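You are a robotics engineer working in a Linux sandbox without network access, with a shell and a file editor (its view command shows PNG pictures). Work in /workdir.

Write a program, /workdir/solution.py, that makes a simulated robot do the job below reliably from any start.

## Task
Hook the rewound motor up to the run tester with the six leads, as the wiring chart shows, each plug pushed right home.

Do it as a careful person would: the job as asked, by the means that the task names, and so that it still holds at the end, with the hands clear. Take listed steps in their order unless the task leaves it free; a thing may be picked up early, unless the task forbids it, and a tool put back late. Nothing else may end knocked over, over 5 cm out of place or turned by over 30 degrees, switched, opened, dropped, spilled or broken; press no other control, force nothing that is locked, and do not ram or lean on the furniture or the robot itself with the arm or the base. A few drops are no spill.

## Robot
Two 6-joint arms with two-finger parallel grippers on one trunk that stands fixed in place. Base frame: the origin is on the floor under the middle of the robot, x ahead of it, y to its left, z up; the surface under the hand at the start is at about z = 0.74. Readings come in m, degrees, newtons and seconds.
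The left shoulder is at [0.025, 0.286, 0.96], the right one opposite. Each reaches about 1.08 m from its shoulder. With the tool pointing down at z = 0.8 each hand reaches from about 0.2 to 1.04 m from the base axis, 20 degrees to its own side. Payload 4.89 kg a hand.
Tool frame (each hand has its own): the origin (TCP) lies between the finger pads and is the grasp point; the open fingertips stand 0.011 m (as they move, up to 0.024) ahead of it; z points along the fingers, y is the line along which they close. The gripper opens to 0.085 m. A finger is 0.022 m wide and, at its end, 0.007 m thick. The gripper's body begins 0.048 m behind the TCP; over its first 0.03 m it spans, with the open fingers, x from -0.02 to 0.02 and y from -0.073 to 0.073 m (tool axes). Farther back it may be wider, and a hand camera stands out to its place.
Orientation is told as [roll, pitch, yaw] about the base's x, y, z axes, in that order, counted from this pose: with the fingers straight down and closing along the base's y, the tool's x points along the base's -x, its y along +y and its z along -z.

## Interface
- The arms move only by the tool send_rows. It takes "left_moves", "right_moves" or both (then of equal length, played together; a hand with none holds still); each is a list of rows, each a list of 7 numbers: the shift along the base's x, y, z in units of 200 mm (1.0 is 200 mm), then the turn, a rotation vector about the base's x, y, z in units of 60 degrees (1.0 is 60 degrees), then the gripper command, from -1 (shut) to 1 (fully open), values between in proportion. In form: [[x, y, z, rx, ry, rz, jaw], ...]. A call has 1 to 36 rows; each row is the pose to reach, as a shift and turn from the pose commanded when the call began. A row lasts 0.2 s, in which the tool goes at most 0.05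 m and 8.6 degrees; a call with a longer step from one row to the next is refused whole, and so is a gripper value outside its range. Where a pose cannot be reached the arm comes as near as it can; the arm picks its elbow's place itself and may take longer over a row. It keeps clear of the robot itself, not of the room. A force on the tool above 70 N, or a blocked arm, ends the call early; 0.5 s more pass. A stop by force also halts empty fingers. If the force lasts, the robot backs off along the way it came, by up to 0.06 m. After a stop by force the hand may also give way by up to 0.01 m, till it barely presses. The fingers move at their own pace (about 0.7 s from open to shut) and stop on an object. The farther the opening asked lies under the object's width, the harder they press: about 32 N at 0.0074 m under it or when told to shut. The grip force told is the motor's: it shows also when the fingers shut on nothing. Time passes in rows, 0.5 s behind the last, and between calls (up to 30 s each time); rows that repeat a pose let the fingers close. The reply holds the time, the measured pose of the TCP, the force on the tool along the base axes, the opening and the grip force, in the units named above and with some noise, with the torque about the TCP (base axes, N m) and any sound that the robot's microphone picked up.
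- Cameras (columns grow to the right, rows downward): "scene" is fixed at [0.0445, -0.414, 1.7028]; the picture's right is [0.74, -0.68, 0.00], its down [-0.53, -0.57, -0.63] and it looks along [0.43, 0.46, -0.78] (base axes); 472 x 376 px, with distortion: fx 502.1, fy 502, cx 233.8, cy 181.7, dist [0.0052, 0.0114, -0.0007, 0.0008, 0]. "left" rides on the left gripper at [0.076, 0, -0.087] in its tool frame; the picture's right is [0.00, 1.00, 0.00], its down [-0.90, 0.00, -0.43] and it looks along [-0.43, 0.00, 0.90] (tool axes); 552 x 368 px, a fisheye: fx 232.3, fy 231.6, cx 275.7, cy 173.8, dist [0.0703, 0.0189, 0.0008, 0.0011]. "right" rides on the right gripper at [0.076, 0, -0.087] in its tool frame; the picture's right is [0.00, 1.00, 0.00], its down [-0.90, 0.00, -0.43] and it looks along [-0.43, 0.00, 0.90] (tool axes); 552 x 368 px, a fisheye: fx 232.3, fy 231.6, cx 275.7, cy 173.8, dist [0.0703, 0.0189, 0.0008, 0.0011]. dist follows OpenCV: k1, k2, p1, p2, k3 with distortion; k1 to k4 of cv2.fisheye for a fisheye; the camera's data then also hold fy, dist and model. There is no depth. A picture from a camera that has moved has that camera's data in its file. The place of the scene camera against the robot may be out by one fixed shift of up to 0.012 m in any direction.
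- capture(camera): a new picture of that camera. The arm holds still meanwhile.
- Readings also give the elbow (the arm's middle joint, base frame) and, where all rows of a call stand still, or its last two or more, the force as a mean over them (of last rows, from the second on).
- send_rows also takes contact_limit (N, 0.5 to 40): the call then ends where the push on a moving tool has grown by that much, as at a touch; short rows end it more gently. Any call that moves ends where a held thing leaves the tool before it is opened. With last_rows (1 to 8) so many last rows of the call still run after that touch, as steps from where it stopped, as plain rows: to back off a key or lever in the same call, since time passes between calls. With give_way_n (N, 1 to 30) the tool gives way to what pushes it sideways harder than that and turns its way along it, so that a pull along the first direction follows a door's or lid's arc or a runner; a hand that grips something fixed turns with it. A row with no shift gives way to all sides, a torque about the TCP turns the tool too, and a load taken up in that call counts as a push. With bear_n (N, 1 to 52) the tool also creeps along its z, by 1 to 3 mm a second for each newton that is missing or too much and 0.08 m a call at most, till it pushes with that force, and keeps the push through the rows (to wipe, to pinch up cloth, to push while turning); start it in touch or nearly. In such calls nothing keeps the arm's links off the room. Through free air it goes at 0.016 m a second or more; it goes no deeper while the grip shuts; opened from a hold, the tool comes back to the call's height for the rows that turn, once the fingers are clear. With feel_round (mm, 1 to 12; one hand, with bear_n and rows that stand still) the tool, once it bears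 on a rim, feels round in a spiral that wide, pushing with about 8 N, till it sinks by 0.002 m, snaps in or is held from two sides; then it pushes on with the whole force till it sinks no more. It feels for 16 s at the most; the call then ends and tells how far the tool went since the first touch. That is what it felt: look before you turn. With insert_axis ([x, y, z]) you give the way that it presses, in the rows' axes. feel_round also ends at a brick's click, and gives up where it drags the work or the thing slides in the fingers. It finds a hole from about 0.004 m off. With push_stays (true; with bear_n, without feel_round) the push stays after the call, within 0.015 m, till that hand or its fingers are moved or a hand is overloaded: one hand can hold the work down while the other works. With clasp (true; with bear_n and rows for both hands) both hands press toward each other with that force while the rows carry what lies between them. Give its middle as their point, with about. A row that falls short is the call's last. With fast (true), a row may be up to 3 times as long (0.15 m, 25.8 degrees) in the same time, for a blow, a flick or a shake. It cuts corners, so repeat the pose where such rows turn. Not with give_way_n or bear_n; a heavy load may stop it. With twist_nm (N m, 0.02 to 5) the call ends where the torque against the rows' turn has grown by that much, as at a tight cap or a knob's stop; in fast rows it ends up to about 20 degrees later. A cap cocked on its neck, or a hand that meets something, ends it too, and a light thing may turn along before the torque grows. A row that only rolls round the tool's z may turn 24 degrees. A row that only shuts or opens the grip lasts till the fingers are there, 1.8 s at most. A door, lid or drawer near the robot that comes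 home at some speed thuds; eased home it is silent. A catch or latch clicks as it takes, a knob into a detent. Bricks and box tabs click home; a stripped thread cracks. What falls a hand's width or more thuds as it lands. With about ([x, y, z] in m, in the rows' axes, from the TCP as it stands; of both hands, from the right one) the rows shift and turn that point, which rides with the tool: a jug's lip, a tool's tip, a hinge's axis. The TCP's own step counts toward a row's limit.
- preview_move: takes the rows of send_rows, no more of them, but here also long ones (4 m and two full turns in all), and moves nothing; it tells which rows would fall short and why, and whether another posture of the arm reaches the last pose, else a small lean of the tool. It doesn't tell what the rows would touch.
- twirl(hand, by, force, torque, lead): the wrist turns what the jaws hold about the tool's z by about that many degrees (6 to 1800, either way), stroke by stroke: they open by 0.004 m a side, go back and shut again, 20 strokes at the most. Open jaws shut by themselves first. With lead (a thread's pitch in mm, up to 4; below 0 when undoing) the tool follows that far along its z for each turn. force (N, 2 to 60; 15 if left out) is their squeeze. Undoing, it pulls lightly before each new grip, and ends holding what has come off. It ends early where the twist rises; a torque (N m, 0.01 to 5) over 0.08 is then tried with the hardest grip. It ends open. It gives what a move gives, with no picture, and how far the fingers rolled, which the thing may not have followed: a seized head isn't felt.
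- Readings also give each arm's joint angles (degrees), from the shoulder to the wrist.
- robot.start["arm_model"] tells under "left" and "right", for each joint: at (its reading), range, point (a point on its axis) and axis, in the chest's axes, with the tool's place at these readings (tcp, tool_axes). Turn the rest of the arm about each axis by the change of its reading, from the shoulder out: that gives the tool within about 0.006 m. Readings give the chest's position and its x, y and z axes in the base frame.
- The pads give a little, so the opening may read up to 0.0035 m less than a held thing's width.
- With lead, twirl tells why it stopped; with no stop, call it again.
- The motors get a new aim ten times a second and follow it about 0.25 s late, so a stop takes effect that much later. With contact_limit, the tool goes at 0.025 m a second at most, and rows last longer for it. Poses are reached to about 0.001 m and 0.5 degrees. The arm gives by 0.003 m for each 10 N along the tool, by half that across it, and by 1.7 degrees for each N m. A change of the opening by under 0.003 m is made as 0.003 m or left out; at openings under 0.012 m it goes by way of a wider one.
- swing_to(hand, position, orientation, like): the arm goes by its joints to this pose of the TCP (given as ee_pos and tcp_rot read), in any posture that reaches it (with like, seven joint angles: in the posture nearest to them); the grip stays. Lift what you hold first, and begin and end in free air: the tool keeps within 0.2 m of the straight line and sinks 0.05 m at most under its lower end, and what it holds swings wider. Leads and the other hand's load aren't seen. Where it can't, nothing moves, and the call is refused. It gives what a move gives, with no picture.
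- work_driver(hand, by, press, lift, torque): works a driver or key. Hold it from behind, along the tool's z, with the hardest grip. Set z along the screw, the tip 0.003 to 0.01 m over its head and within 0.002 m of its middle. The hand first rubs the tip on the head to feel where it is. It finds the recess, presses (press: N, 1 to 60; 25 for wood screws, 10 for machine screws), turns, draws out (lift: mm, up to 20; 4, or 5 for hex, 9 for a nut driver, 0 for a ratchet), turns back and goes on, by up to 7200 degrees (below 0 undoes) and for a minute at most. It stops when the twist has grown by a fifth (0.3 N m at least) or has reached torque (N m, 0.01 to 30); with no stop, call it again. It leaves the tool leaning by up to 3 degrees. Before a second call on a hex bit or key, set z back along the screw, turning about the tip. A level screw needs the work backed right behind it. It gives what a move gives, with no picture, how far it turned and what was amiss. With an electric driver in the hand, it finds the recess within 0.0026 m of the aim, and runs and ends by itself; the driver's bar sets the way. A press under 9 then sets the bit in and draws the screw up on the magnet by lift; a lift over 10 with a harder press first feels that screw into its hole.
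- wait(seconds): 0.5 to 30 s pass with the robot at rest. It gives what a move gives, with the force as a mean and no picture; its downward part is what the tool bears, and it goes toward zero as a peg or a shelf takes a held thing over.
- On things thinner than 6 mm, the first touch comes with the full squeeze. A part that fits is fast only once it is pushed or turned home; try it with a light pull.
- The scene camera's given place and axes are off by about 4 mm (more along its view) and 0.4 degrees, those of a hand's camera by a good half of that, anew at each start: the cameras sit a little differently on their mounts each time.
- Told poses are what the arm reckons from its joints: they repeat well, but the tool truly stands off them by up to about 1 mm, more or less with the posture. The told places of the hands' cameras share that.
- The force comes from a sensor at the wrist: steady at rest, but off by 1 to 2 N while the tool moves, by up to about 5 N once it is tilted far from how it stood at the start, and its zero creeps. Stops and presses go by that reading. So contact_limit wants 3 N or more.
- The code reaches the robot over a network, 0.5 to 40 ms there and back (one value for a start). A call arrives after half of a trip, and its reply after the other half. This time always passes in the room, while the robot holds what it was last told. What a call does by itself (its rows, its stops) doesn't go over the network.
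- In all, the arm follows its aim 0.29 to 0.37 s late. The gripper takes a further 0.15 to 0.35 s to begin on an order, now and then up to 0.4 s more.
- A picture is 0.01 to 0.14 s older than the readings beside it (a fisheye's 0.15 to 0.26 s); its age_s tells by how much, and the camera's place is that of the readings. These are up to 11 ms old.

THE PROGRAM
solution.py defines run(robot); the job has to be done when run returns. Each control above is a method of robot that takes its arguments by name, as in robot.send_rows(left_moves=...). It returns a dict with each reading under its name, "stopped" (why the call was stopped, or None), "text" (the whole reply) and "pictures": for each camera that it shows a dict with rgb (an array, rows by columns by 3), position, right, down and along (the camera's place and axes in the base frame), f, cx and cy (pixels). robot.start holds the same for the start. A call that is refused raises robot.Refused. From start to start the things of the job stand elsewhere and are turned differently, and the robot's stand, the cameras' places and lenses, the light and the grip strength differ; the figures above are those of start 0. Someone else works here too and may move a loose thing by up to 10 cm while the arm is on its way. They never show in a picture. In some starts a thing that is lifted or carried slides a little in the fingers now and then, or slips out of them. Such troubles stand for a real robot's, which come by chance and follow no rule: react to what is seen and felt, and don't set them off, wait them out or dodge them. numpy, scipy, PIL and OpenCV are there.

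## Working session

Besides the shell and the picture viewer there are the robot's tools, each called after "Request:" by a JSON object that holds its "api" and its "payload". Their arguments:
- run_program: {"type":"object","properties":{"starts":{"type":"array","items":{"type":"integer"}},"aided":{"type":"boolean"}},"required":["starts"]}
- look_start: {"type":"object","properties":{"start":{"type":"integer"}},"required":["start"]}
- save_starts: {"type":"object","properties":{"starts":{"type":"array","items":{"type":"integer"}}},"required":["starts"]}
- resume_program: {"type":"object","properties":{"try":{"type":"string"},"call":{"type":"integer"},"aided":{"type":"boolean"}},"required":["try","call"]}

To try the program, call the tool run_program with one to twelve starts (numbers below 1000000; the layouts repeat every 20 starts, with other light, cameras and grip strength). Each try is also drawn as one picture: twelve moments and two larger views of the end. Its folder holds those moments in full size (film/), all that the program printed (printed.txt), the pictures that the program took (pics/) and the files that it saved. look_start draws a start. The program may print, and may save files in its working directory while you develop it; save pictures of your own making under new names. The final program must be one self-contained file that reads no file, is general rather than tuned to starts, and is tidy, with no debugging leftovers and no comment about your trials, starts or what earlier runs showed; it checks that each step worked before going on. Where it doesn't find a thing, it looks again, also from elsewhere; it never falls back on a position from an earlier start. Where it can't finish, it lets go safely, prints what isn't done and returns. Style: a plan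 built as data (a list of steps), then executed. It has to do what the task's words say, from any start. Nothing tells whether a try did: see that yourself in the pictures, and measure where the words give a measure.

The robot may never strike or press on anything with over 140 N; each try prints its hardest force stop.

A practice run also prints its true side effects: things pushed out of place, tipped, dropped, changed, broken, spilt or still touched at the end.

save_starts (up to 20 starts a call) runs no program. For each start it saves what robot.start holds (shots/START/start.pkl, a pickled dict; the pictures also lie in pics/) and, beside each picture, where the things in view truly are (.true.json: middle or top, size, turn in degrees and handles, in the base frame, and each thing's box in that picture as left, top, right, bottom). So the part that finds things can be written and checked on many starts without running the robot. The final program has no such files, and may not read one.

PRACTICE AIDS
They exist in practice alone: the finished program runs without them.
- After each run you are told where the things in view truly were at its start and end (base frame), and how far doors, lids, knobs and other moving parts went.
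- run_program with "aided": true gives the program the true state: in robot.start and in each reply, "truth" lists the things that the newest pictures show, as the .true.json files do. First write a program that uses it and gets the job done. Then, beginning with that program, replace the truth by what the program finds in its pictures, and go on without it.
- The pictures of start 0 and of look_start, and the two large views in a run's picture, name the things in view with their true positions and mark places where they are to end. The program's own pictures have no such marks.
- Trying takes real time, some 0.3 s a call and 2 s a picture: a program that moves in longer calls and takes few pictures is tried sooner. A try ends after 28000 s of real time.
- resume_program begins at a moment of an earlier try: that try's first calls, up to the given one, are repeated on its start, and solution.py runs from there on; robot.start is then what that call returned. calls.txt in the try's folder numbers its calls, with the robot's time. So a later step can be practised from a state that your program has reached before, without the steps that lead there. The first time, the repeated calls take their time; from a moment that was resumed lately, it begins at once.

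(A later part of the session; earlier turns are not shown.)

```bash
cd /workdir && wc -l src/*.py
```

```text
  127 src/10_head.py
  225 src/20_view.py
  154 src/30_plugs.py
  210 src/40_arm.py
  176 src/50_cell.py
  190 src/55_bench.py
  617 src/60_job.py
   49 src/70_plan.py
 1748 total
```

```bash
cd /workdir && cat src/10_head.py src/40_arm.py
```

```text
"""Hook the motor up to the run tester with the six leads."""
import re
from collections import Counter, namedtuple
from contextlib import suppress
from itertools import product

import cv2
import numpy as np
from scipy.optimize import least_squares
from scipy.spatial.transform import Rotation

# ---------------------------------------------------------------- the things of the job (metres)

TABLE = 0.74
PLUG_RADIUS, PIN_RADIUS = 0.006, 0.002
PIN, BODY, TAIL = 0.016, 0.028, 0.010
DISC_RADIUS = 0.009
COLOURS = ("red", "yellow", "green", "blue", "white")

# The wiring chart.
Lead = namedtuple("Lead", "colour motor tester")
LEADS = {
    "red": Lead("red", "U", "L1"),
    "yellow": Lead("yellow", "V", "L2"),
    "blue": Lead("blue", "W", "L3"),
    "green": Lead("green", "EARTH", "PE"),
    "first white": Lead("white", "P1", "T1"),
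    "second white": Lead("white", "P2", "T2"),
}

# A device's frame: origin amid its sockets, x away from the robot, y to the left.
# Sockets are name: (x, y, colour); boxes are (x from, x to, y from, y to, height).
Model = namedtuple("Model", "height inward sockets boxes")
MODELS = {
    "motor": Model(
        0.1515, (0, 0, -1),
        {"U": (-0.023, 0.042, "red"), "V": (-0.023, 0.0, "yellow"), "W": (-0.023, -0.042, "blue"),
         "EARTH": (0.023, 0.042, "green"), "P1": (0.023, 0.0, "white"), "P2": (0.023, -0.042, "white")},
        ((-0.046, 0.056, -0.067, 0.067, 0.151), (-0.066, 0.072, -0.118, 0.082, 0.125),
         (-0.008, 0.014, 0.082, 0.122, 0.075))),
    "tester": Model(
        0.051, (1, 0, 0),
        {"L1": (0, 0.090, "red"), "L2": (0, 0.054, "yellow"), "L3": (0, 0.018, "blue"),
         "PE": (0, -0.018, "green"), "T1": (0, -0.054, "white"), "T2": (0, -0.090, "white")},
        ((0.0, 0.14, -0.114, 0.114, 0.12),)),
}

# ---------------------------------------------------------------- geometry

UP = np.array([0.0, 0.0, 1.0])


def unit(v):
    v = np.asarray(v, float)
    return v / np.linalg.norm(v)


def heading(degrees):
    return np.array([np.cos(np.radians(degrees)), np.sin(np.radians(degrees)), 0.0])


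def bearing(v):
    return float(np.degrees(np.arctan2(v[1], v[0])))


def wrap(degrees):
    return (degrees + 180.0) % 360.0 - 180.0


def turn(vector):
    """The rotation matrix of a rotation vector in radians."""
    return cv2.Rodrigues(np.asarray(vector, float))[0]


def turn_between(a, b):
    """The rotation vector, in radians, that takes orientation a to orientation b."""
    return Rotation.from_matrix(b @ a.T).as_rotvec()


def tool_frame(z, towards_x):
    z = unit(z)
    x = unit(towards_x - z * (towards_x @ z))
    return np.column_stack([x, np.cross(z, x), z])


class Device:
    """The motor or the tester, standing on the table at (x, y) and turned by yaw degrees."""

    def __init__(self, name, x, y, yaw):
        self.name, self.model = name, MODELS[name]
        self.pose = np.array([x, y, yaw], float)
        self.origin = np.array([x, y, TABLE])
        self.axes = np.column_stack([heading(yaw), heading(yaw + 90), UP])
        self.inward = self.axes @ self.model.inward
        across = self.axes[:, 1]
        self.face_axes = across, np.cross(self.inward, across)

    def point(self, x, y, height=0.0):
        return self.origin + self.axes @ (x, y, height)

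    def socket(self, name):
        x, y, _ = self.model.sockets[name]
        return self.point(x, y, self.model.height)

    def corners(self):
        return [np.array([self.point(x, y, z) for x in b[:2] for y in b[2:4] for z in (0, b[4])])
                for b in self.model.boxes]

    def distance(self, points):
        """The distance of each point from the device's boxes."""
        local = (np.atleast_2d(points) - self.origin) @ self.axes
        gaps = [np.maximum(np.maximum((b[0], b[2], -1) - local, local - (b[1], b[3], b[4])), 0)
                for b in self.model.boxes]
        return np.min([np.linalg.norm(g, axis=1) for g in gaps], axis=0)

    def hides(self, points, eye, margin=0.003):
        """Which of the points the device covers, seen from the eye."""
        local = (points - self.origin) @ self.axes
        sight = (eye - points) @ self.axes + 1e-9
        hidden = False
        for b in self.model.boxes:
            low = (np.array([b[0], b[2], -1]) - margin - local) / sight
            high = (np.array([b[1], b[3], b[4]]) + margin - local) / sight
            enter, leave = np.minimum(low, high).max(-1), np.maximum(low, high).min(-1)
            hidden = hidden | ((enter < leave) & (leave > 0) & (enter < 1))
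        return hidden


# ---------------------------------------------------------------- the arms

JOINTS = [0, 1, 3, 4, 5, 6]
TOOL_DOWN = np.diag([-1.0, 1.0, -1.0])
FULL_OPENING = 0.085
PARKING = {"left": (-10, -21, 62, 41, 130, 0), "right": (-58, -21, 92, 71, 90, -58)}
CAMERA = np.array([0.076, 0.0, -0.087])
FINGER_CORNER = np.array([-0.011, 0.0, 0.0235])
# Balls (x, y, z, radius) that cover the nearly shut gripper; the first FINGER_BALLS are its fingertips.
FINGER_BALLS, UPPER_ARM_BALLS = 4, 5
GRIPPER = np.array(
    [(0, s * y, z, r) for y, z, r in ((0.008, 0.012, 0.012), (0.012, -0.010, 0.014), (0.026, -0.027, 0.015),
                                      (0.040, -0.044, 0.014), (0.053, -0.062, 0.015), (0.028, -0.072, 0.024))
     for s in (-1, 1)]
    + [(0, 0, -0.10, 0.04), (0, 0, -0.14, 0.04), (0, 0, -0.18, 0.043), (0, 0, -0.242, 0.06),
       (0.083, 0, -0.102, 0.028), (0.05, 0, -0.12, 0.015)])

Pose = namedtuple("Pose", "position rotation")


def shifted(pose, shift):
    return Pose(pose.position + shift, pose.rotation)


def yawed(rotation, degrees):
    return turn(np.radians(degrees) * UP) @ rotation


class Kinematics:
    """One arm's joints, kept in the posture family that it starts in and away from its singular poses."""

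    def __init__(self, start, side):
        model, chest = start["arm_model"][side], np.array(start["chest position"])
        self.home = np.radians(model["at"])[JOINTS]
        self.limits = np.radians(model["range"])[JOINTS]
        self.limits[2], self.limits[4] = np.radians((18, 158.5)), np.radians((18, 162))
        self.limits[1, 0] = np.radians(-50)
        self.blocked = []
        self.points = np.array(model["point"])[JOINTS] + chest
        self.axes = np.array([unit(model["axis"][j]) for j in JOINTS])
        self.tool = Pose(np.array(model["tcp"]) + chest,
                         Rotation.from_matrix(np.array(model["tool_axes"]).T).as_matrix())

    def forward(self, joints):
        """The tool's pose, and a point on and the direction of each joint's axis."""
        rotation, shift, points, axes = np.eye(3), np.zeros(3), np.empty((6, 3)), np.empty((6, 3))
        for i, change in enumerate(joints - self.home):
            points[i], axes[i] = rotation @ self.points[i] + shift, rotation @ self.axes[i]
            rotation = rotation @ turn(self.axes[i] * change)
            shift = points[i] - rotation @ self.points[i]
        return Pose(rotation @ self.tool.position + shift, rotation @ self.tool.rotation), points, axes

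    def inverse(self, pose, near=None):
        """The joints that reach the pose inside their ranges, or None."""
        joints = np.array(self.home if near is None else near)
        for _ in range(40):
            now, points, axes = self.forward(joints)
            error = np.r_[pose.position - now.position, 0.3 * cv2.Rodrigues(pose.rotation @ now.rotation.T)[0][:, 0]]
            if np.linalg.norm(error) < 2e-4:
                if near is None:
                    joints[5] = np.radians(wrap(np.degrees(joints[5])))
                return joints if self.slack(joints) > (3 if near is None else min(0.5, self.slack(near) - 1)) else None
            jacobian = np.vstack([np.cross(axes, now.position - points).T, 0.3 * axes.T])
            change = np.linalg.solve(jacobian.T @ jacobian + 1e-4 * np.eye(6), jacobian.T @ error)
            joints += change * min(1, 0.5 / np.abs(change).max())
        return None

    def slack(self, joints):
        """How many degrees are left to the nearest end of a range, or to a posture that has proved blocked."""
        margins = [np.abs(joints - blocked).max() - np.radians(2) for blocked in self.blocked]
        return np.degrees(min(*(joints - self.limits[:, 0]), *(self.limits[:, 1] - joints), *margins))

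    def raised(self, joints, rise):
        """The joints with which the tool stands that much higher, leaning as it comes and the arm no more stretched."""
        joints = np.array(joints)
        for _ in range(4):
            pose, points, axes = self.forward(joints)
            lifts = np.cross(axes, pose.position - points)[1:3, 2]
            free = lifts * (1, joints[2] > np.radians(100))
            joints[1:3] += free / (free @ free + 0.01) * rise / 4
        return joints

    def outward(self, position):
        """The level direction in which the arm points when its wrist is at the position."""
        offset = (self.tool.position - self.points[0]) @ self.axes[1] * np.sign(self.axes[1][1])
        reach = (position - self.points[0])[:2]
        return heading(bearing(reach) - np.degrees(np.arcsin(offset / max(np.linalg.norm(reach), 0.2))))

    def balls(self, joints):
        """Balls (x, y, z, radius) that cover the gripper and the arm."""
        pose, points, axes = self.forward(joints)
        gripper = np.column_stack([pose.position + GRIPPER[:, :3] @ pose.rotation.T, GRIPPER[:, 3]])
        upper_end = points[2] + axes[1] * ((points[1] - points[2]) @ axes[1])
        links = [(points[1], upper_end, 0.07, UPPER_ARM_BALLS), (points[2], points[3], 0.06, 7),
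                 (points[3], points[4], 0.06, 3)]
        return np.vstack([gripper] + [np.column_stack([np.linspace(a, b, n), np.full(n, radius)])
                                      for a, b, radius, n in links])


class Hand:
    """One arm: what it was last told and what it last read."""

    def __init__(self, robot, side):
        self.side, self.arm = side, Kinematics(robot.start, side)
        self.parking = self.arm.forward(np.radians(PARKING[side]))[0]
        self.parked = self.arm.balls(np.radians(PARKING[side]))
        self.mount = np.zeros(6)
        self.hold, self.lead, self.way_back = None, None, []
        self.read(robot.start)
        self.idle = self.force
        self.pose, self.jaw = self.measured, 2 * min(self.opening / FULL_OPENING, 1) - 1

    def read(self, reply):
        side = self.side
        rotation = Rotation.from_euler("xyz", reply[side + "_tcp_rot"], degrees=True).as_matrix() @ TOOL_DOWN
        self.measured = Pose(np.array(reply[side + "_ee_pos"]), rotation)
        self.joints = np.radians(reply[side + "_joint angles"])[JOINTS]
        self.force = np.array(reply[side + "_ft_force"])
        self.opening = reply[side + "_opening"]

    def set_opening(self, opening):
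        self.jaw = 2 * opening / FULL_OPENING - 1

    def rows(self, poses, longest_turn=168):
        """The rows of one call along the poses, as far as they turn the tool by less than that many degrees."""
        rows, turned = [], np.zeros(3)
        for pose in poses:
            short = turn_between(self.pose.rotation, pose.rotation)
            long = short * (1 - 2 * np.pi / max(np.linalg.norm(short), 1e-9))
            turned = min(short, long, key=lambda way: np.linalg.norm(way - turned))
            if rows and np.degrees(np.linalg.norm(turned)) > longest_turn:
                break
            rows.append([*((pose.position - self.pose.position) / 0.2).tolist(), *(np.degrees(turned) / 60).tolist(),
                         float(self.jaw)])
        return rows

    def holding(self):
        return bool(self.hold) and self.hold.widths[0] < self.opening < self.hold.widths[1]

    def tip(self):
        return self.measured.position + self.measured.rotation @ self.hold.tip


def between(a, b, share):
    return Pose(a.position + (b.position - a.position) * share,
                turn(turn_between(a.rotation, b.rotation) * share) @ a.rotation)


def paced(poses, step=0.04, angle=8.0):
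    """Evenly spaced rows along a line of poses, none longer than step metres or angle degrees."""
    marks = np.cumsum([0] + [max(np.linalg.norm(b.position - a.position) / step,
                                 np.degrees(np.linalg.norm(turn_between(a.rotation, b.rotation))) / angle, 1e-6)
                             for a, b in zip(poses, poses[1:])])
    places = np.interp(np.linspace(0, marks[-1], int(np.ceil(marks[-1])) + 1)[1:], marks, np.arange(len(poses)))
    firsts = np.minimum(places.astype(int), len(poses) - 2)
    return [between(poses[i], poses[i + 1], place - i) for i, place in zip(firsts, places)]


def turning(points, first, last, yaw):
    """Poses along the points that go from the first orientation to the last by way of that yaw."""
    marks = np.cumsum([0, *(np.linalg.norm(np.diff(points, axis=0), axis=1) + 1e-6)])
    rest = turn_between(first, yawed(last, -yaw))
    places = np.union1d(marks, np.linspace(0, marks[-1], 13))
    return [Pose(np.array([np.interp(place, marks, axis) for axis in np.transpose(points)]),
                 yawed(turn(rest * place / marks[-1]) @ first, yaw * place / marks[-1])) for place in places]


def facing(azimuth, tilt):
    """The tool leaning tilt degrees from straight down, its fingers and its camera towards the azimuth."""
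    ahead, tilt = heading(azimuth), np.radians(tilt)
    return tool_frame(ahead * np.sin(tilt) - UP * np.cos(tilt), ahead)


def viewpoint(target, distance, rotation):
    """The pose from which the hand's camera sees the target in the part of the picture free of fingers."""
    return Pose(target - rotation @ (CAMERA + distance * np.array([-0.21, 0, 0.98])), rotation)


class Hold:
    """How a plug sits in the fingers: their tilt, and their lowest corner's place behind its front and over its foot."""

    def __init__(self, tilt, back, lift=0.0007, widths=(0.0085, 0.0135)):
        self.tilt, self.back, self.lift, self.widths = tilt, back, lift, widths
        self.pin = np.array([np.cos(np.radians(tilt)), 0, np.sin(np.radians(tilt))])
        self.under = np.array([-self.pin[2], 0, self.pin[0]])
        self.tip = FINGER_CORNER - (PLUG_RADIUS - lift) * self.under + (back + PIN) * self.pin

    def from_behind(self):
        """The hold on the plug's tail, with the fingers' front corners just behind its body."""
        ahead, _, above = -2 * FINGER_CORNER[0] * self.pin
        below_axis = 0.001 + max(45 - self.tilt, 0) / 12000
        return Hold(self.tilt, BODY + 0.002 + ahead, PLUG_RADIUS - below_axis - above, (0.003, 0.0085))

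    def lying(self, plug, skew=0.0, aside=0.0):
        """The tool's pose, fingertips on the bench, about a lying plug."""
        rotation = facing(plug.azimuth + skew, self.tilt)
        spot = plug.centre + (BODY / 2 - self.back) * heading(plug.azimuth) + aside * rotation[:, 1]
        return Pose(np.r_[spot[:2], TABLE] - rotation @ FINGER_CORNER, rotation)

    def azimuth(self, rotation):
        """The way the pin points, or would point if it were pitched up level."""
        return bearing(rotation @ (self.pin - self.under))

    def entering(self, device, socket, spin, depth=0.0):
        """The tool's pose, spun about the pin by spin degrees, with the pin that deep in the socket."""
        upright = device.axes[:, 0] if abs(device.inward[2]) > 0.5 else -UP
        under = turn(np.radians(spin) * device.inward) @ upright
        rotation = tool_frame(self.pin[2] * device.inward + self.pin[0] * under, device.inward)
        return Pose(device.socket(socket) + depth * device.inward - rotation @ self.tip, rotation)
```

```bash
cd /workdir && cat src/50_cell.py src/55_bench.py src/70_plan.py
```

```text
# ---------------------------------------------------------------- moving about the bench

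TRUNK_RADIUS = 0.13
BASE_RADIUS = 0.15      # how near the wrist may come to the axis that the arm swings about
STAND = (0.18, 0.80)    # how far ahead and how high the plate under the arms reaches
# Ways round an obstacle: (rise, bow towards the robot) of a straight crossing, and degrees for each joint of a swing.
DETOURS = ((0, 0), (0.04, 0), (0.02, 0.06), (0.08, 0), (0.08, 0.08), (0.13, 0), (0.13, 0.12), (0.2, 0), (0.2, 0.12),
           (0.28, 0.06), (0.1, -0.08))
SWINGS = ((0, 0, 0, 0, 0, 0), (0, -20, 30, 0, 0, 0), (0, -15, 0, 0, 0, 0), (0, 0, -25, 0, 0, 0),
          (20, -10, 10, 0, 0, 0), (-20, -10, 10, 0, 0, 0))


class Setback(Exception):
    """A step did not work this time."""


def ball_gaps(balls, others):
    """The gap from each ball to the nearest of the others."""
    return (np.linalg.norm(balls[:, None, :3] - others[:, :3], axis=2) - others[:, 3]).min(1) - balls[:, 3]


class Cell:
    """Both hands, what is known to stand on the bench, and safe moves among it."""

    def __init__(self, robot):
        self.robot = robot
        self.hands = {side: Hand(robot, side) for side in ("left", "right")}
        self.devices = {}
        self.plugged = set()
        self.snapped = False

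    def other(self, hand):
        return self.hands["right" if hand.side == "left" else "left"]

    def middle(self):
        return np.mean([device.origin for device in self.devices.values()], axis=0)

    def look(self, hand):
        return View(self.robot.capture(camera=hand.side)["pictures"][hand.side], hand.mount)

    def play(self, paths, **options):
        """Send each hand along its rows of poses, in as many calls as that takes; returns the last reply."""
        count, first = max(len(path) for path in paths.values()), 0
        while first < count:
            parts = {hand: [path[min(i, len(path) - 1)] for i in range(first, min(first + 36, count))]
                     for hand, path in paths.items()}
            rows = {hand: hand.rows(part) for hand, part in parts.items()}
            size = min(len(hand_rows) for hand_rows in rows.values())
            reply = self.robot.send_rows(**{hand.side + "_moves": rows[hand][:size] for hand in rows}, **options)
            self.snapped |= "snap" in reply["text"]
            for hand in self.hands.values():
                hand.read(reply)
            short = reply["stopped"] or "bear_n" in options or "as far as the arm can" in reply["text"]
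            for hand, part in parts.items():
                hand.pose = hand.measured if short else part[size - 1]
            first = count if short else first + size
        return reply

    def move(self, hand, *poses, step=0.04, rest=0, **options):
        """Move straight through the poses and stay there for rest more rows."""
        return self.play({hand: paced([hand.pose, *poses], step) + [poses[-1]] * rest}, **options)

    def set_fingers(self, hand, opening):
        hand.set_opening(opening)
        return self.play({hand: [hand.pose]})

    def clearance(self, hand, joints, others=None, fingers=True, cords=False):
        """The least gap between the arm and the room, the devices, the plugs in them and the other arm's balls."""
        balls = hand.arm.balls(joints)
        centres, radii = balls[:, :3], balls[:, 3]
        gaps = [centres[FINGER_BALLS:, 2] - radii[FINGER_BALLS:] - TABLE,
                (np.hypot(centres[:, 0], centres[:, 1]) - radii - TRUNK_RADIUS)[:len(GRIPPER)],
                np.linalg.norm((centres[-1:] - hand.arm.points[0])[:, :2], axis=1) - BASE_RADIUS,
                np.linalg.norm(np.maximum(centres[:, ::2] - STAND, 0), axis=1) - radii,
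                ball_gaps(balls[:len(GRIPPER)], balls[len(GRIPPER):][:UPPER_ARM_BALLS]) - 0.025]
        others = self.other(hand).parked if others is None else others
        gaps.append(ball_gaps(balls, others) - 0.02)
        if len(self.devices) == len(MODELS):
            x, y, z = (centres - self.middle()).T
            chart = np.column_stack([0.17 + 0.25 * np.maximum(z - 0.1, 0) - x, np.abs(y) - 0.28, z - 0.48])
            gaps += [np.linalg.norm(np.maximum(chart, 0), axis=1) - radii, 0.675 - y - radii, 0.45 - x - radii]
        if not fingers:
            centres, radii = centres[FINGER_BALLS:], radii[FINGER_BALLS:]
        elif hand.hold:
            tool = hand.arm.forward(joints)[0]
            centres, radii = np.vstack([centres, tool.position + tool.rotation @ hand.hold.tip]), np.r_[radii, 0.008]
        gaps += [device.distance(centres) - radii for device in self.devices.values()]
        for name, socket in self.plugged:
            device = self.devices[name]
            for out, radius in [(0.008, 0.007), (0.022, 0.007), (0.034, 0.005)] + [(0.055, 0.025)] * cords:
                gaps.append(np.linalg.norm(centres - device.socket(socket) + out * device.inward, axis=1)
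                            - radii - radius)
        return min(gap.min() for gap in gaps)

    def room_at(self, hand, *poses, **options):
        """The least clearance at a few poses close together; minus one where one of them is out of reach."""
        joints, room = None, np.inf
        for pose in poses:
            joints = hand.arm.inverse(pose, joints)
            if joints is None or hand.arm.slack(joints) < 3.5:
                return -1.0
            room = min(room, self.clearance(hand, joints, **options))
        return room

    def room_along(self, hand, line):
        """The arm's joints along a line of poses, and by how much it clears everything there more than it has to."""
        other = self.other(hand)
        others, path = other.arm.balls(other.joints), [hand.joints]
        for pose in line:
            path.append(hand.arm.inverse(pose, path[-1]))
            if path[-1] is None:
                return path, -np.inf
        gaps = np.array([self.clearance(hand, joints, others, cords=True) for joints in path])
        wanted = np.full(len(gaps), 0.015)
        wanted[:4] = np.minimum(wanted[:4], gaps[0] - 0.002)
        wanted[-4:] = np.minimum(wanted[-4:], gaps[-1] - 0.002)
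        return path, min(gaps - wanted)

    def can_follow(self, hand, line, path):
        """Ask the robot whether its own body lets the hand follow the line, and note the posture where it doesn't."""
        text = self.robot.preview_move(**{hand.side + "_moves": hand.rows(line, 270)})["text"]
        short = re.search(r"row (\d+):", text)
        if short:
            log("PREVIEW", text[:200], np.degrees(path[int(short[1])]).round())
            hand.arm.blocked.append(path[int(short[1])])
        return not short

    def clearest(self, hand, lines):
        """The first line of poses that keeps clear of everything, or else one that only brushes past cords."""
        tight = []
        for line in lines:
            path, room = self.room_along(hand, line)
            if room >= 0 and self.can_follow(hand, line, path):
                return line
            if -0.014 < room < 0:
                tight.append((room, line, path))
        for _, line, path in sorted(tight, key=lambda way: -way[0]):
            if self.can_follow(hand, line, path):
                return line
        raise Setback("there is no clear way for the %s hand" % hand.side)

    def routes(self, hand, goal, height):
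        """Lines of poses to the goal: first straight ones that cross at that height or more, then swings of the joints."""
        start, first, last = hand.pose, hand.joints, hand.arm.inverse(goal)
        if last is None:
            return
        shares = np.linspace(0, 1, 13)
        rotations = [hand.arm.forward(first + (last - first) * share)[0].rotation for share in shares]
        rotations[0], rotations[-1] = start.rotation, goal.rotation
        for slant, (rise, bow) in product((0, 0.7), DETOURS):
            a, b = (p + max(height + rise - p[2], 0) * (UP - slant * hand.arm.outward(p))
                    for p in (start.position, goal.position))
            crossing = [Pose(a + (b - a) * share + np.sin(np.pi * share) * np.array([-bow, 0, rise / 2]), rotation)
                        for share, rotation in zip(shares, rotations)]
            yield [between(start, crossing[0], 0.5), *crossing, between(crossing[-1], goal, 0.5), goal]
        for rise, swing in product((0.04, 0.12, 0.22), SWINGS):
            a, b = (hand.arm.raised(joints, max(height + rise - pose.position[2], 0))
                    for joints, pose in ((first, start), (last, goal)))
            crossing = [a + (b - a) * share + np.sin(np.pi * share) * np.radians(swing) for share in shares]
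            yield [*(hand.arm.forward(joints)[0] for joints in ((first + a) / 2, *crossing, (b + last) / 2)), goal]

    def travel(self, goals, height=TABLE + 0.1, rest=2):
        """Take each hand to its goal by a clear route."""
        paths = {hand: paced([hand.pose, *self.clearest(hand, self.routes(hand, goal, height))]) + [goal] * rest
                 for hand, goal in goals.items()}
        reply = self.play(paths)
        for hand, goal in goals.items():
            if reply["stopped"] or np.linalg.norm(hand.measured.position - goal.position) > 0.01:
                raise Setback("the %s hand did not arrive" % hand.side)
            if rest:
                hand.pose = hand.measured

    def park(self, hand):
        if np.linalg.norm(hand.pose.position - hand.parking.position) > 0.02:
            self.travel({hand: hand.parking}, height=TABLE + 0.25, rest=0)


# ---------------------------------------------------------------- keeping track of what lies on the bench

NARROW = 0.021
GROUND = Grid((0.1, 1.0), (-0.8, 0.8), TABLE + PLUG_RADIUS, 0.005)
# Where to look for a lost plug, from the point midway between the devices.
SWEEP = ((-0.13, -0.44), (-0.15, -0.24), (-0.15, -0.04), (-0.15, 0.16), (-0.12, -0.56), (0.05, -0.42), (-0.15, 0.36),
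         (0.04, 0.4), (0.02, 0.0))
# From where a device is looked at once plugs stand in it: (azimuth, tilt) of the hand.
LOOKS = {"motor": ((30, 12), (100, 12), (170, 12)), "tester": ((0, 35), (-50, 25), (50, 25))}


class Bench(Cell):
    """Looking: where the devices stand and where the leads lie."""

    def __init__(self, robot):
        super().__init__(robot)
        self.loose = {lead: [] for lead in LEADS}
        self.last_seen = {}
        self.searches = 0
        self.lying = {colour: np.zeros(GROUND.shape, bool) for colour in COLOURS}

    def survey(self):
        """Find both devices, measure how the hands' cameras sit, and note where the leads lie."""
        for hand in self.hands.values():
            hand.set_opening(NARROW)
        views = []
        for x, y in ((0.46, 0.21), (0.62, 0.27), (0.78, 0.21), (0.40, 0.4), (0.62, 0.16)):
            self.travel({hand: Pose(np.array([x, y * side, 1.04]), facing(180, 0))
                         for hand, side in zip(self.hands.values(), (1, -1))})
            views += [(hand.side, self.look(hand)) for hand in self.hands.values()]
            found = {name: locate_device(name, [view for _, view in views]) for name in MODELS if len(views) > 2}
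            if found and all(found.values()):
                break
        else:
            raise Setback("the motor or the tester is not to be seen")
        self.devices, overviews = found, list(views)
        for hand in self.hands.values():
            views += [(hand.side, view) for view in self.circle_devices(hand)]
        mounts, self.devices = calibrate(self.devices, [
            (side, name, sighting) for side, view in views for name, device in self.devices.items()
            for sighting in find_discs(view, device, 0.009)])
        for side, mount in mounts.items():
            self.hands[side].mount = mount
        log("mounts", mounts, {n: d.pose for n, d in self.devices.items()})
        flats = [Flat(view.remounted(mounts[side]), view.position, 0.36, self.devices.values())
                 for side, view in overviews]
        for flat in reversed(flats):
            self.note_cords(flat)
        self.sort_plugs(flats)
        log("loose", {k: [(p.centre[:2], round(p.azimuth), round(p.score, 2)) for p in v] for k, v in self.loose.items()})

    def circle_devices(self, hand):
        """Close views of both devices from several sides."""
        motor, tester = self.devices["motor"], self.devices["tester"]
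        panel, face = motor.point(0, 0, motor.model.height), tester.point(-0.06, 0, tester.model.height)
        side = 1 if hand.side == "left" else -1
        stations = [(face, 0.17, tester.pose[2], 40), (face, 0.2, tester.pose[2] + 60 * side, 25),
                    (panel, 0.17, 30 * side, 12), (panel, 0.17, 100 * side, 12), (panel, 0.18, 180, 5)]
        self.park(self.other(hand))
        for target, distance, azimuth, tilt in stations:
            pose = viewpoint(target, distance, facing(azimuth, tilt))
            if self.room_at(hand, pose) > 0.02:
                self.travel({hand: pose})
                yield self.look(hand)

    def on_bench(self, points):
        x, y, _ = np.moveaxis(points - self.middle(), -1, 0)
        return (-0.32 < x) & (x < 0.17) & (np.abs(y) < 0.66)

    def sort_plugs(self, flats):
        """Give each lead the plugs of its colour that lie together; of like leads, the right one comes first."""
        for colour in COLOURS:
            plugs = distinct([plug for flat in flats for plug in flat.plugs(colour) if self.on_bench(plug.centre)], 0.011)
            leads, groups = [lead for lead in LEADS if LEADS[lead].colour == colour], []
            while plugs and len(groups) < len(leads):
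                near = [np.linalg.norm(plug.centre - plugs[0].centre) < 0.15 for plug in plugs]
                groups.append([plug for plug, close in zip(plugs, near) if close][:2])
                plugs = [plug for plug, close in zip(plugs, near) if not close]
            self.loose.update(zip(leads, sorted(groups, key=lambda group: group[0].centre[1])))

    def note_cords(self, flat):
        points = GROUND.points()
        seen = flat.grid.read(flat.seen.astype(np.float32), points) > 0.9
        for colour, lying in self.lying.items():
            lying[seen] = flat.grid.read(cv2.dilate(flat.maps[colour], flat.grid.disc(0.005)), points)[seen] > 0.5

    def note_plugs(self, lead, flat):
        """Bring the lead's known loose plugs up to date with a view; returns those that it shows."""
        eye, colour = flat.view.position, LEADS[lead].colour
        taken = [self.devices[name].socket(socket) - 0.016 * self.devices[name].inward for name, socket in self.plugged
                 if MODELS[name].sockets[socket][2] == colour]
        taken += [plug.centre for other in LEADS if other != lead for plug in self.loose[other] if plug.colour == colour]
        shown = [plug for plug in flat.plugs(colour) if self.on_bench(plug.centre) and plug.score > 0.75
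                 and all(np.linalg.norm(np.cross(unit(plug.centre - eye), point - eye)) > 0.018 for point in taken)]
        unseen = [plug for plug in self.loose[lead] if not flat.shows(plug.centre)]
        self.loose[lead] = distinct(shown + unseen, 0.011)[:2 - len(self.plugged_ends(lead))]
        log("shown", lead, [(p.centre[:2], round(p.azimuth), round(p.score, 2)) for p in flat.plugs(colour)])
        return [plug for plug in self.loose[lead] if any(plug is other for other in shown)]

    def plugged_ends(self, lead):
        return [name for name in MODELS if (name, getattr(LEADS[lead], name)) in self.plugged]

    def vantage(self, hand, point, azimuth):
        """A pose from which the hand sees the point from straight above, or None."""
        poses = (viewpoint(point, distance, facing(azimuth + change, 12))
                 for change in (0, 30, -30, 60, -60, 100, -100, 140, -140, 180) for distance in (0.23, 0.28, 0.34))
        return next((pose for pose in poses if self.room_at(hand, pose, cords=True) > 0.02), None)

    def viewer(self, point, azimuth):
        """A hand that can look down on the point, or None."""
        hands = sorted(self.hands.values(), key=lambda hand: (hand.side == "left") == (point[1] < self.middle()[1] + 0.12))
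        return next((hand for hand in hands if self.vantage(hand, point, azimuth)), None)

    def inspect(self, hand, point, azimuth, half=0.16):
        """A flat view of the bench round the point."""
        pose = self.vantage(hand, point, azimuth)
        if pose is None:
            raise Setback("a place on the bench cannot be looked at")
        self.park(self.other(hand))
        self.travel({hand: pose}, height=pose.position[2])
        flat = Flat(self.look(hand), point, half, self.devices.values())
        self.note_cords(flat)
        return flat

    def search(self, lead):
        """Look for the lead's loose plugs where it was last seen, then all over the bench; returns whether one shows."""
        places = [self.middle() + (x, y, PLUG_RADIUS) for x, y in SWEEP]
        if lead in self.last_seen:
            last = np.r_[self.last_seen[lead][:2], GROUND.z]
            places = [last] + sorted(places, key=lambda place: np.linalg.norm(place - last))
        self.searches += 1
        azimuth = 90 * (self.searches % 2)
        for place in places:
            viewer = self.viewer(place, azimuth)
            with suppress(Setback):
                if viewer and self.note_plugs(lead, self.inspect(viewer, place, azimuth, 0.25)):
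                    return True
        return False

    def free_bench(self, lead):
        """A map of the distance from the cords of other colours."""
        others = np.any([lying for colour, lying in self.lying.items() if colour != LEADS[lead].colour], axis=0)
        return cv2.distanceTransform((~others).astype(np.uint8), cv2.DIST_L2, 5) * GROUND.step

    def bare_cord(self, lead, avoid):
        """The spot where the lead's cord lies most in the open, away from the spots to avoid; or None."""
        lying = self.lying[LEADS[lead].colour] & self.on_bench(GROUND.points())
        points = GROUND.points()[lying]
        worth = np.minimum(self.free_bench(lead)[lying], 0.04)
        worth += 0.4 * np.min([np.minimum(device.distance(points), 0.1) for device in self.devices.values()], axis=0)
        worth -= 0.15 * np.linalg.norm((points - self.last_seen.get(lead, self.middle()))[:, :2], axis=1)
        if self.plugged_ends(lead):
            reach = np.linalg.norm(points - self.devices["tester"].socket(LEADS[lead].tester), axis=1)
            worth = np.where(reach > 0.14, worth + 0.35 * reach, -np.inf)
        for spot, radius in avoid:
            worth[np.linalg.norm((points - spot)[:, :2], axis=1) < radius] = -np.inf
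        return points[np.argmax(worth)] if np.isfinite(worth).any() else None

    def free_discs(self, device, views):
        return [sighting for view in views for sighting in find_discs(view, device, 0.009)
                if (device.name, sighting[1]) not in self.plugged]

    def correct(self, hand, name):
        """Correct a device's place by what the hand sees of its free sockets now; returns whether it sees any."""
        device = self.devices[name]
        sightings = self.free_discs(device, [self.look(hand)])
        self.devices[name], agreeing = fit_device(device, sightings, 0.5)
        log("recheck", [s[1] for s in sightings], agreeing, (self.devices[name].pose - device.pose) * (1000, 1000, 1))
        return agreeing > 0

    def check(self, hand, name):
        """Look at a device's free sockets; unless they are where expected, find its place anew from several sides."""
        device, views = self.devices[name], []
        target = device.point(0, 0, device.model.height) - 0.03 * device.inward * (1, 1, 0)
        for azimuth, tilt in LOOKS[name]:
            poses = (viewpoint(target, distance, facing(azimuth, tilt)) for distance in (0.25, 0.29))
            pose = next((pose for pose in poses if self.room_at(hand, pose, cords=True) > 0.02), None)
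            if pose:
                self.park(self.other(hand))
                self.travel({hand: pose}, height=pose.position[2])
                views.append(self.look(hand))
                sightings = self.free_discs(device, views)
                fitted, agreeing = fit_device(device, sightings, 0.2)
                log("check", name, [s[1] for s in sightings], agreeing, (fitted.pose - device.pose) * (1000, 1000, 1))
                if agreeing and max(np.linalg.norm(fitted.socket(s[1]) - device.socket(s[1])) for s in sightings) < 0.002:
                    return
        if views:
            self.devices[name] = fitted if agreeing >= 2 else locate_device(name, views) or device


# ---------------------------------------------------------------- the plan

# Each step is a method of the job, its arguments, and how often it is tried. The tester's sockets are filled from
# left to right, so that no cord on its way to the motor crosses a socket that is still free.
Step = namedtuple("Step", "action arguments tries")
WIRING = [Step(action, (lead,), 8) for lead in LEADS for action in ("plug_tester", "plug_motor")]
PLAN = [
    Step("survey", (), 3),
    *WIRING,
    *WIRING,    # a second round takes up what the first one had to leave
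    Step("withdraw", (), 3),
]


def perform(job, step):
    """Try a step until it works; returns None, or else what went wrong last."""
    trouble = None
    for _ in range(step.tries):
        try:
            log("=====", step.action, *step.arguments)
            getattr(job, step.action)(*step.arguments)
            return None
        except Exception as setback:
            trouble = setback
            log("SETBACK", step.arguments, setback, "" if isinstance(setback, Setback) else "CRASH " + repr(__import__("traceback").format_exc()))
            log_picture(job.robot.capture(camera="scene"))
        try:
            job.recover()
        except Exception as setback:
            trouble = setback
            log("SETBACK in recover", setback, "" if isinstance(setback, Setback) else "CRASH " + repr(__import__("traceback").format_exc()))
    return trouble


def execute(job, plan):
    troubles = {}
    for step in plan:
        troubles[step] = perform(job, step)
        if not job.devices:
            break
    for step, trouble in troubles.items():
        if trouble:
            print("Not done: %s: %s" % (" ".join((step.action, *step.arguments)), trouble))


def run(robot):
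    execute(Job(robot), PLAN)
```

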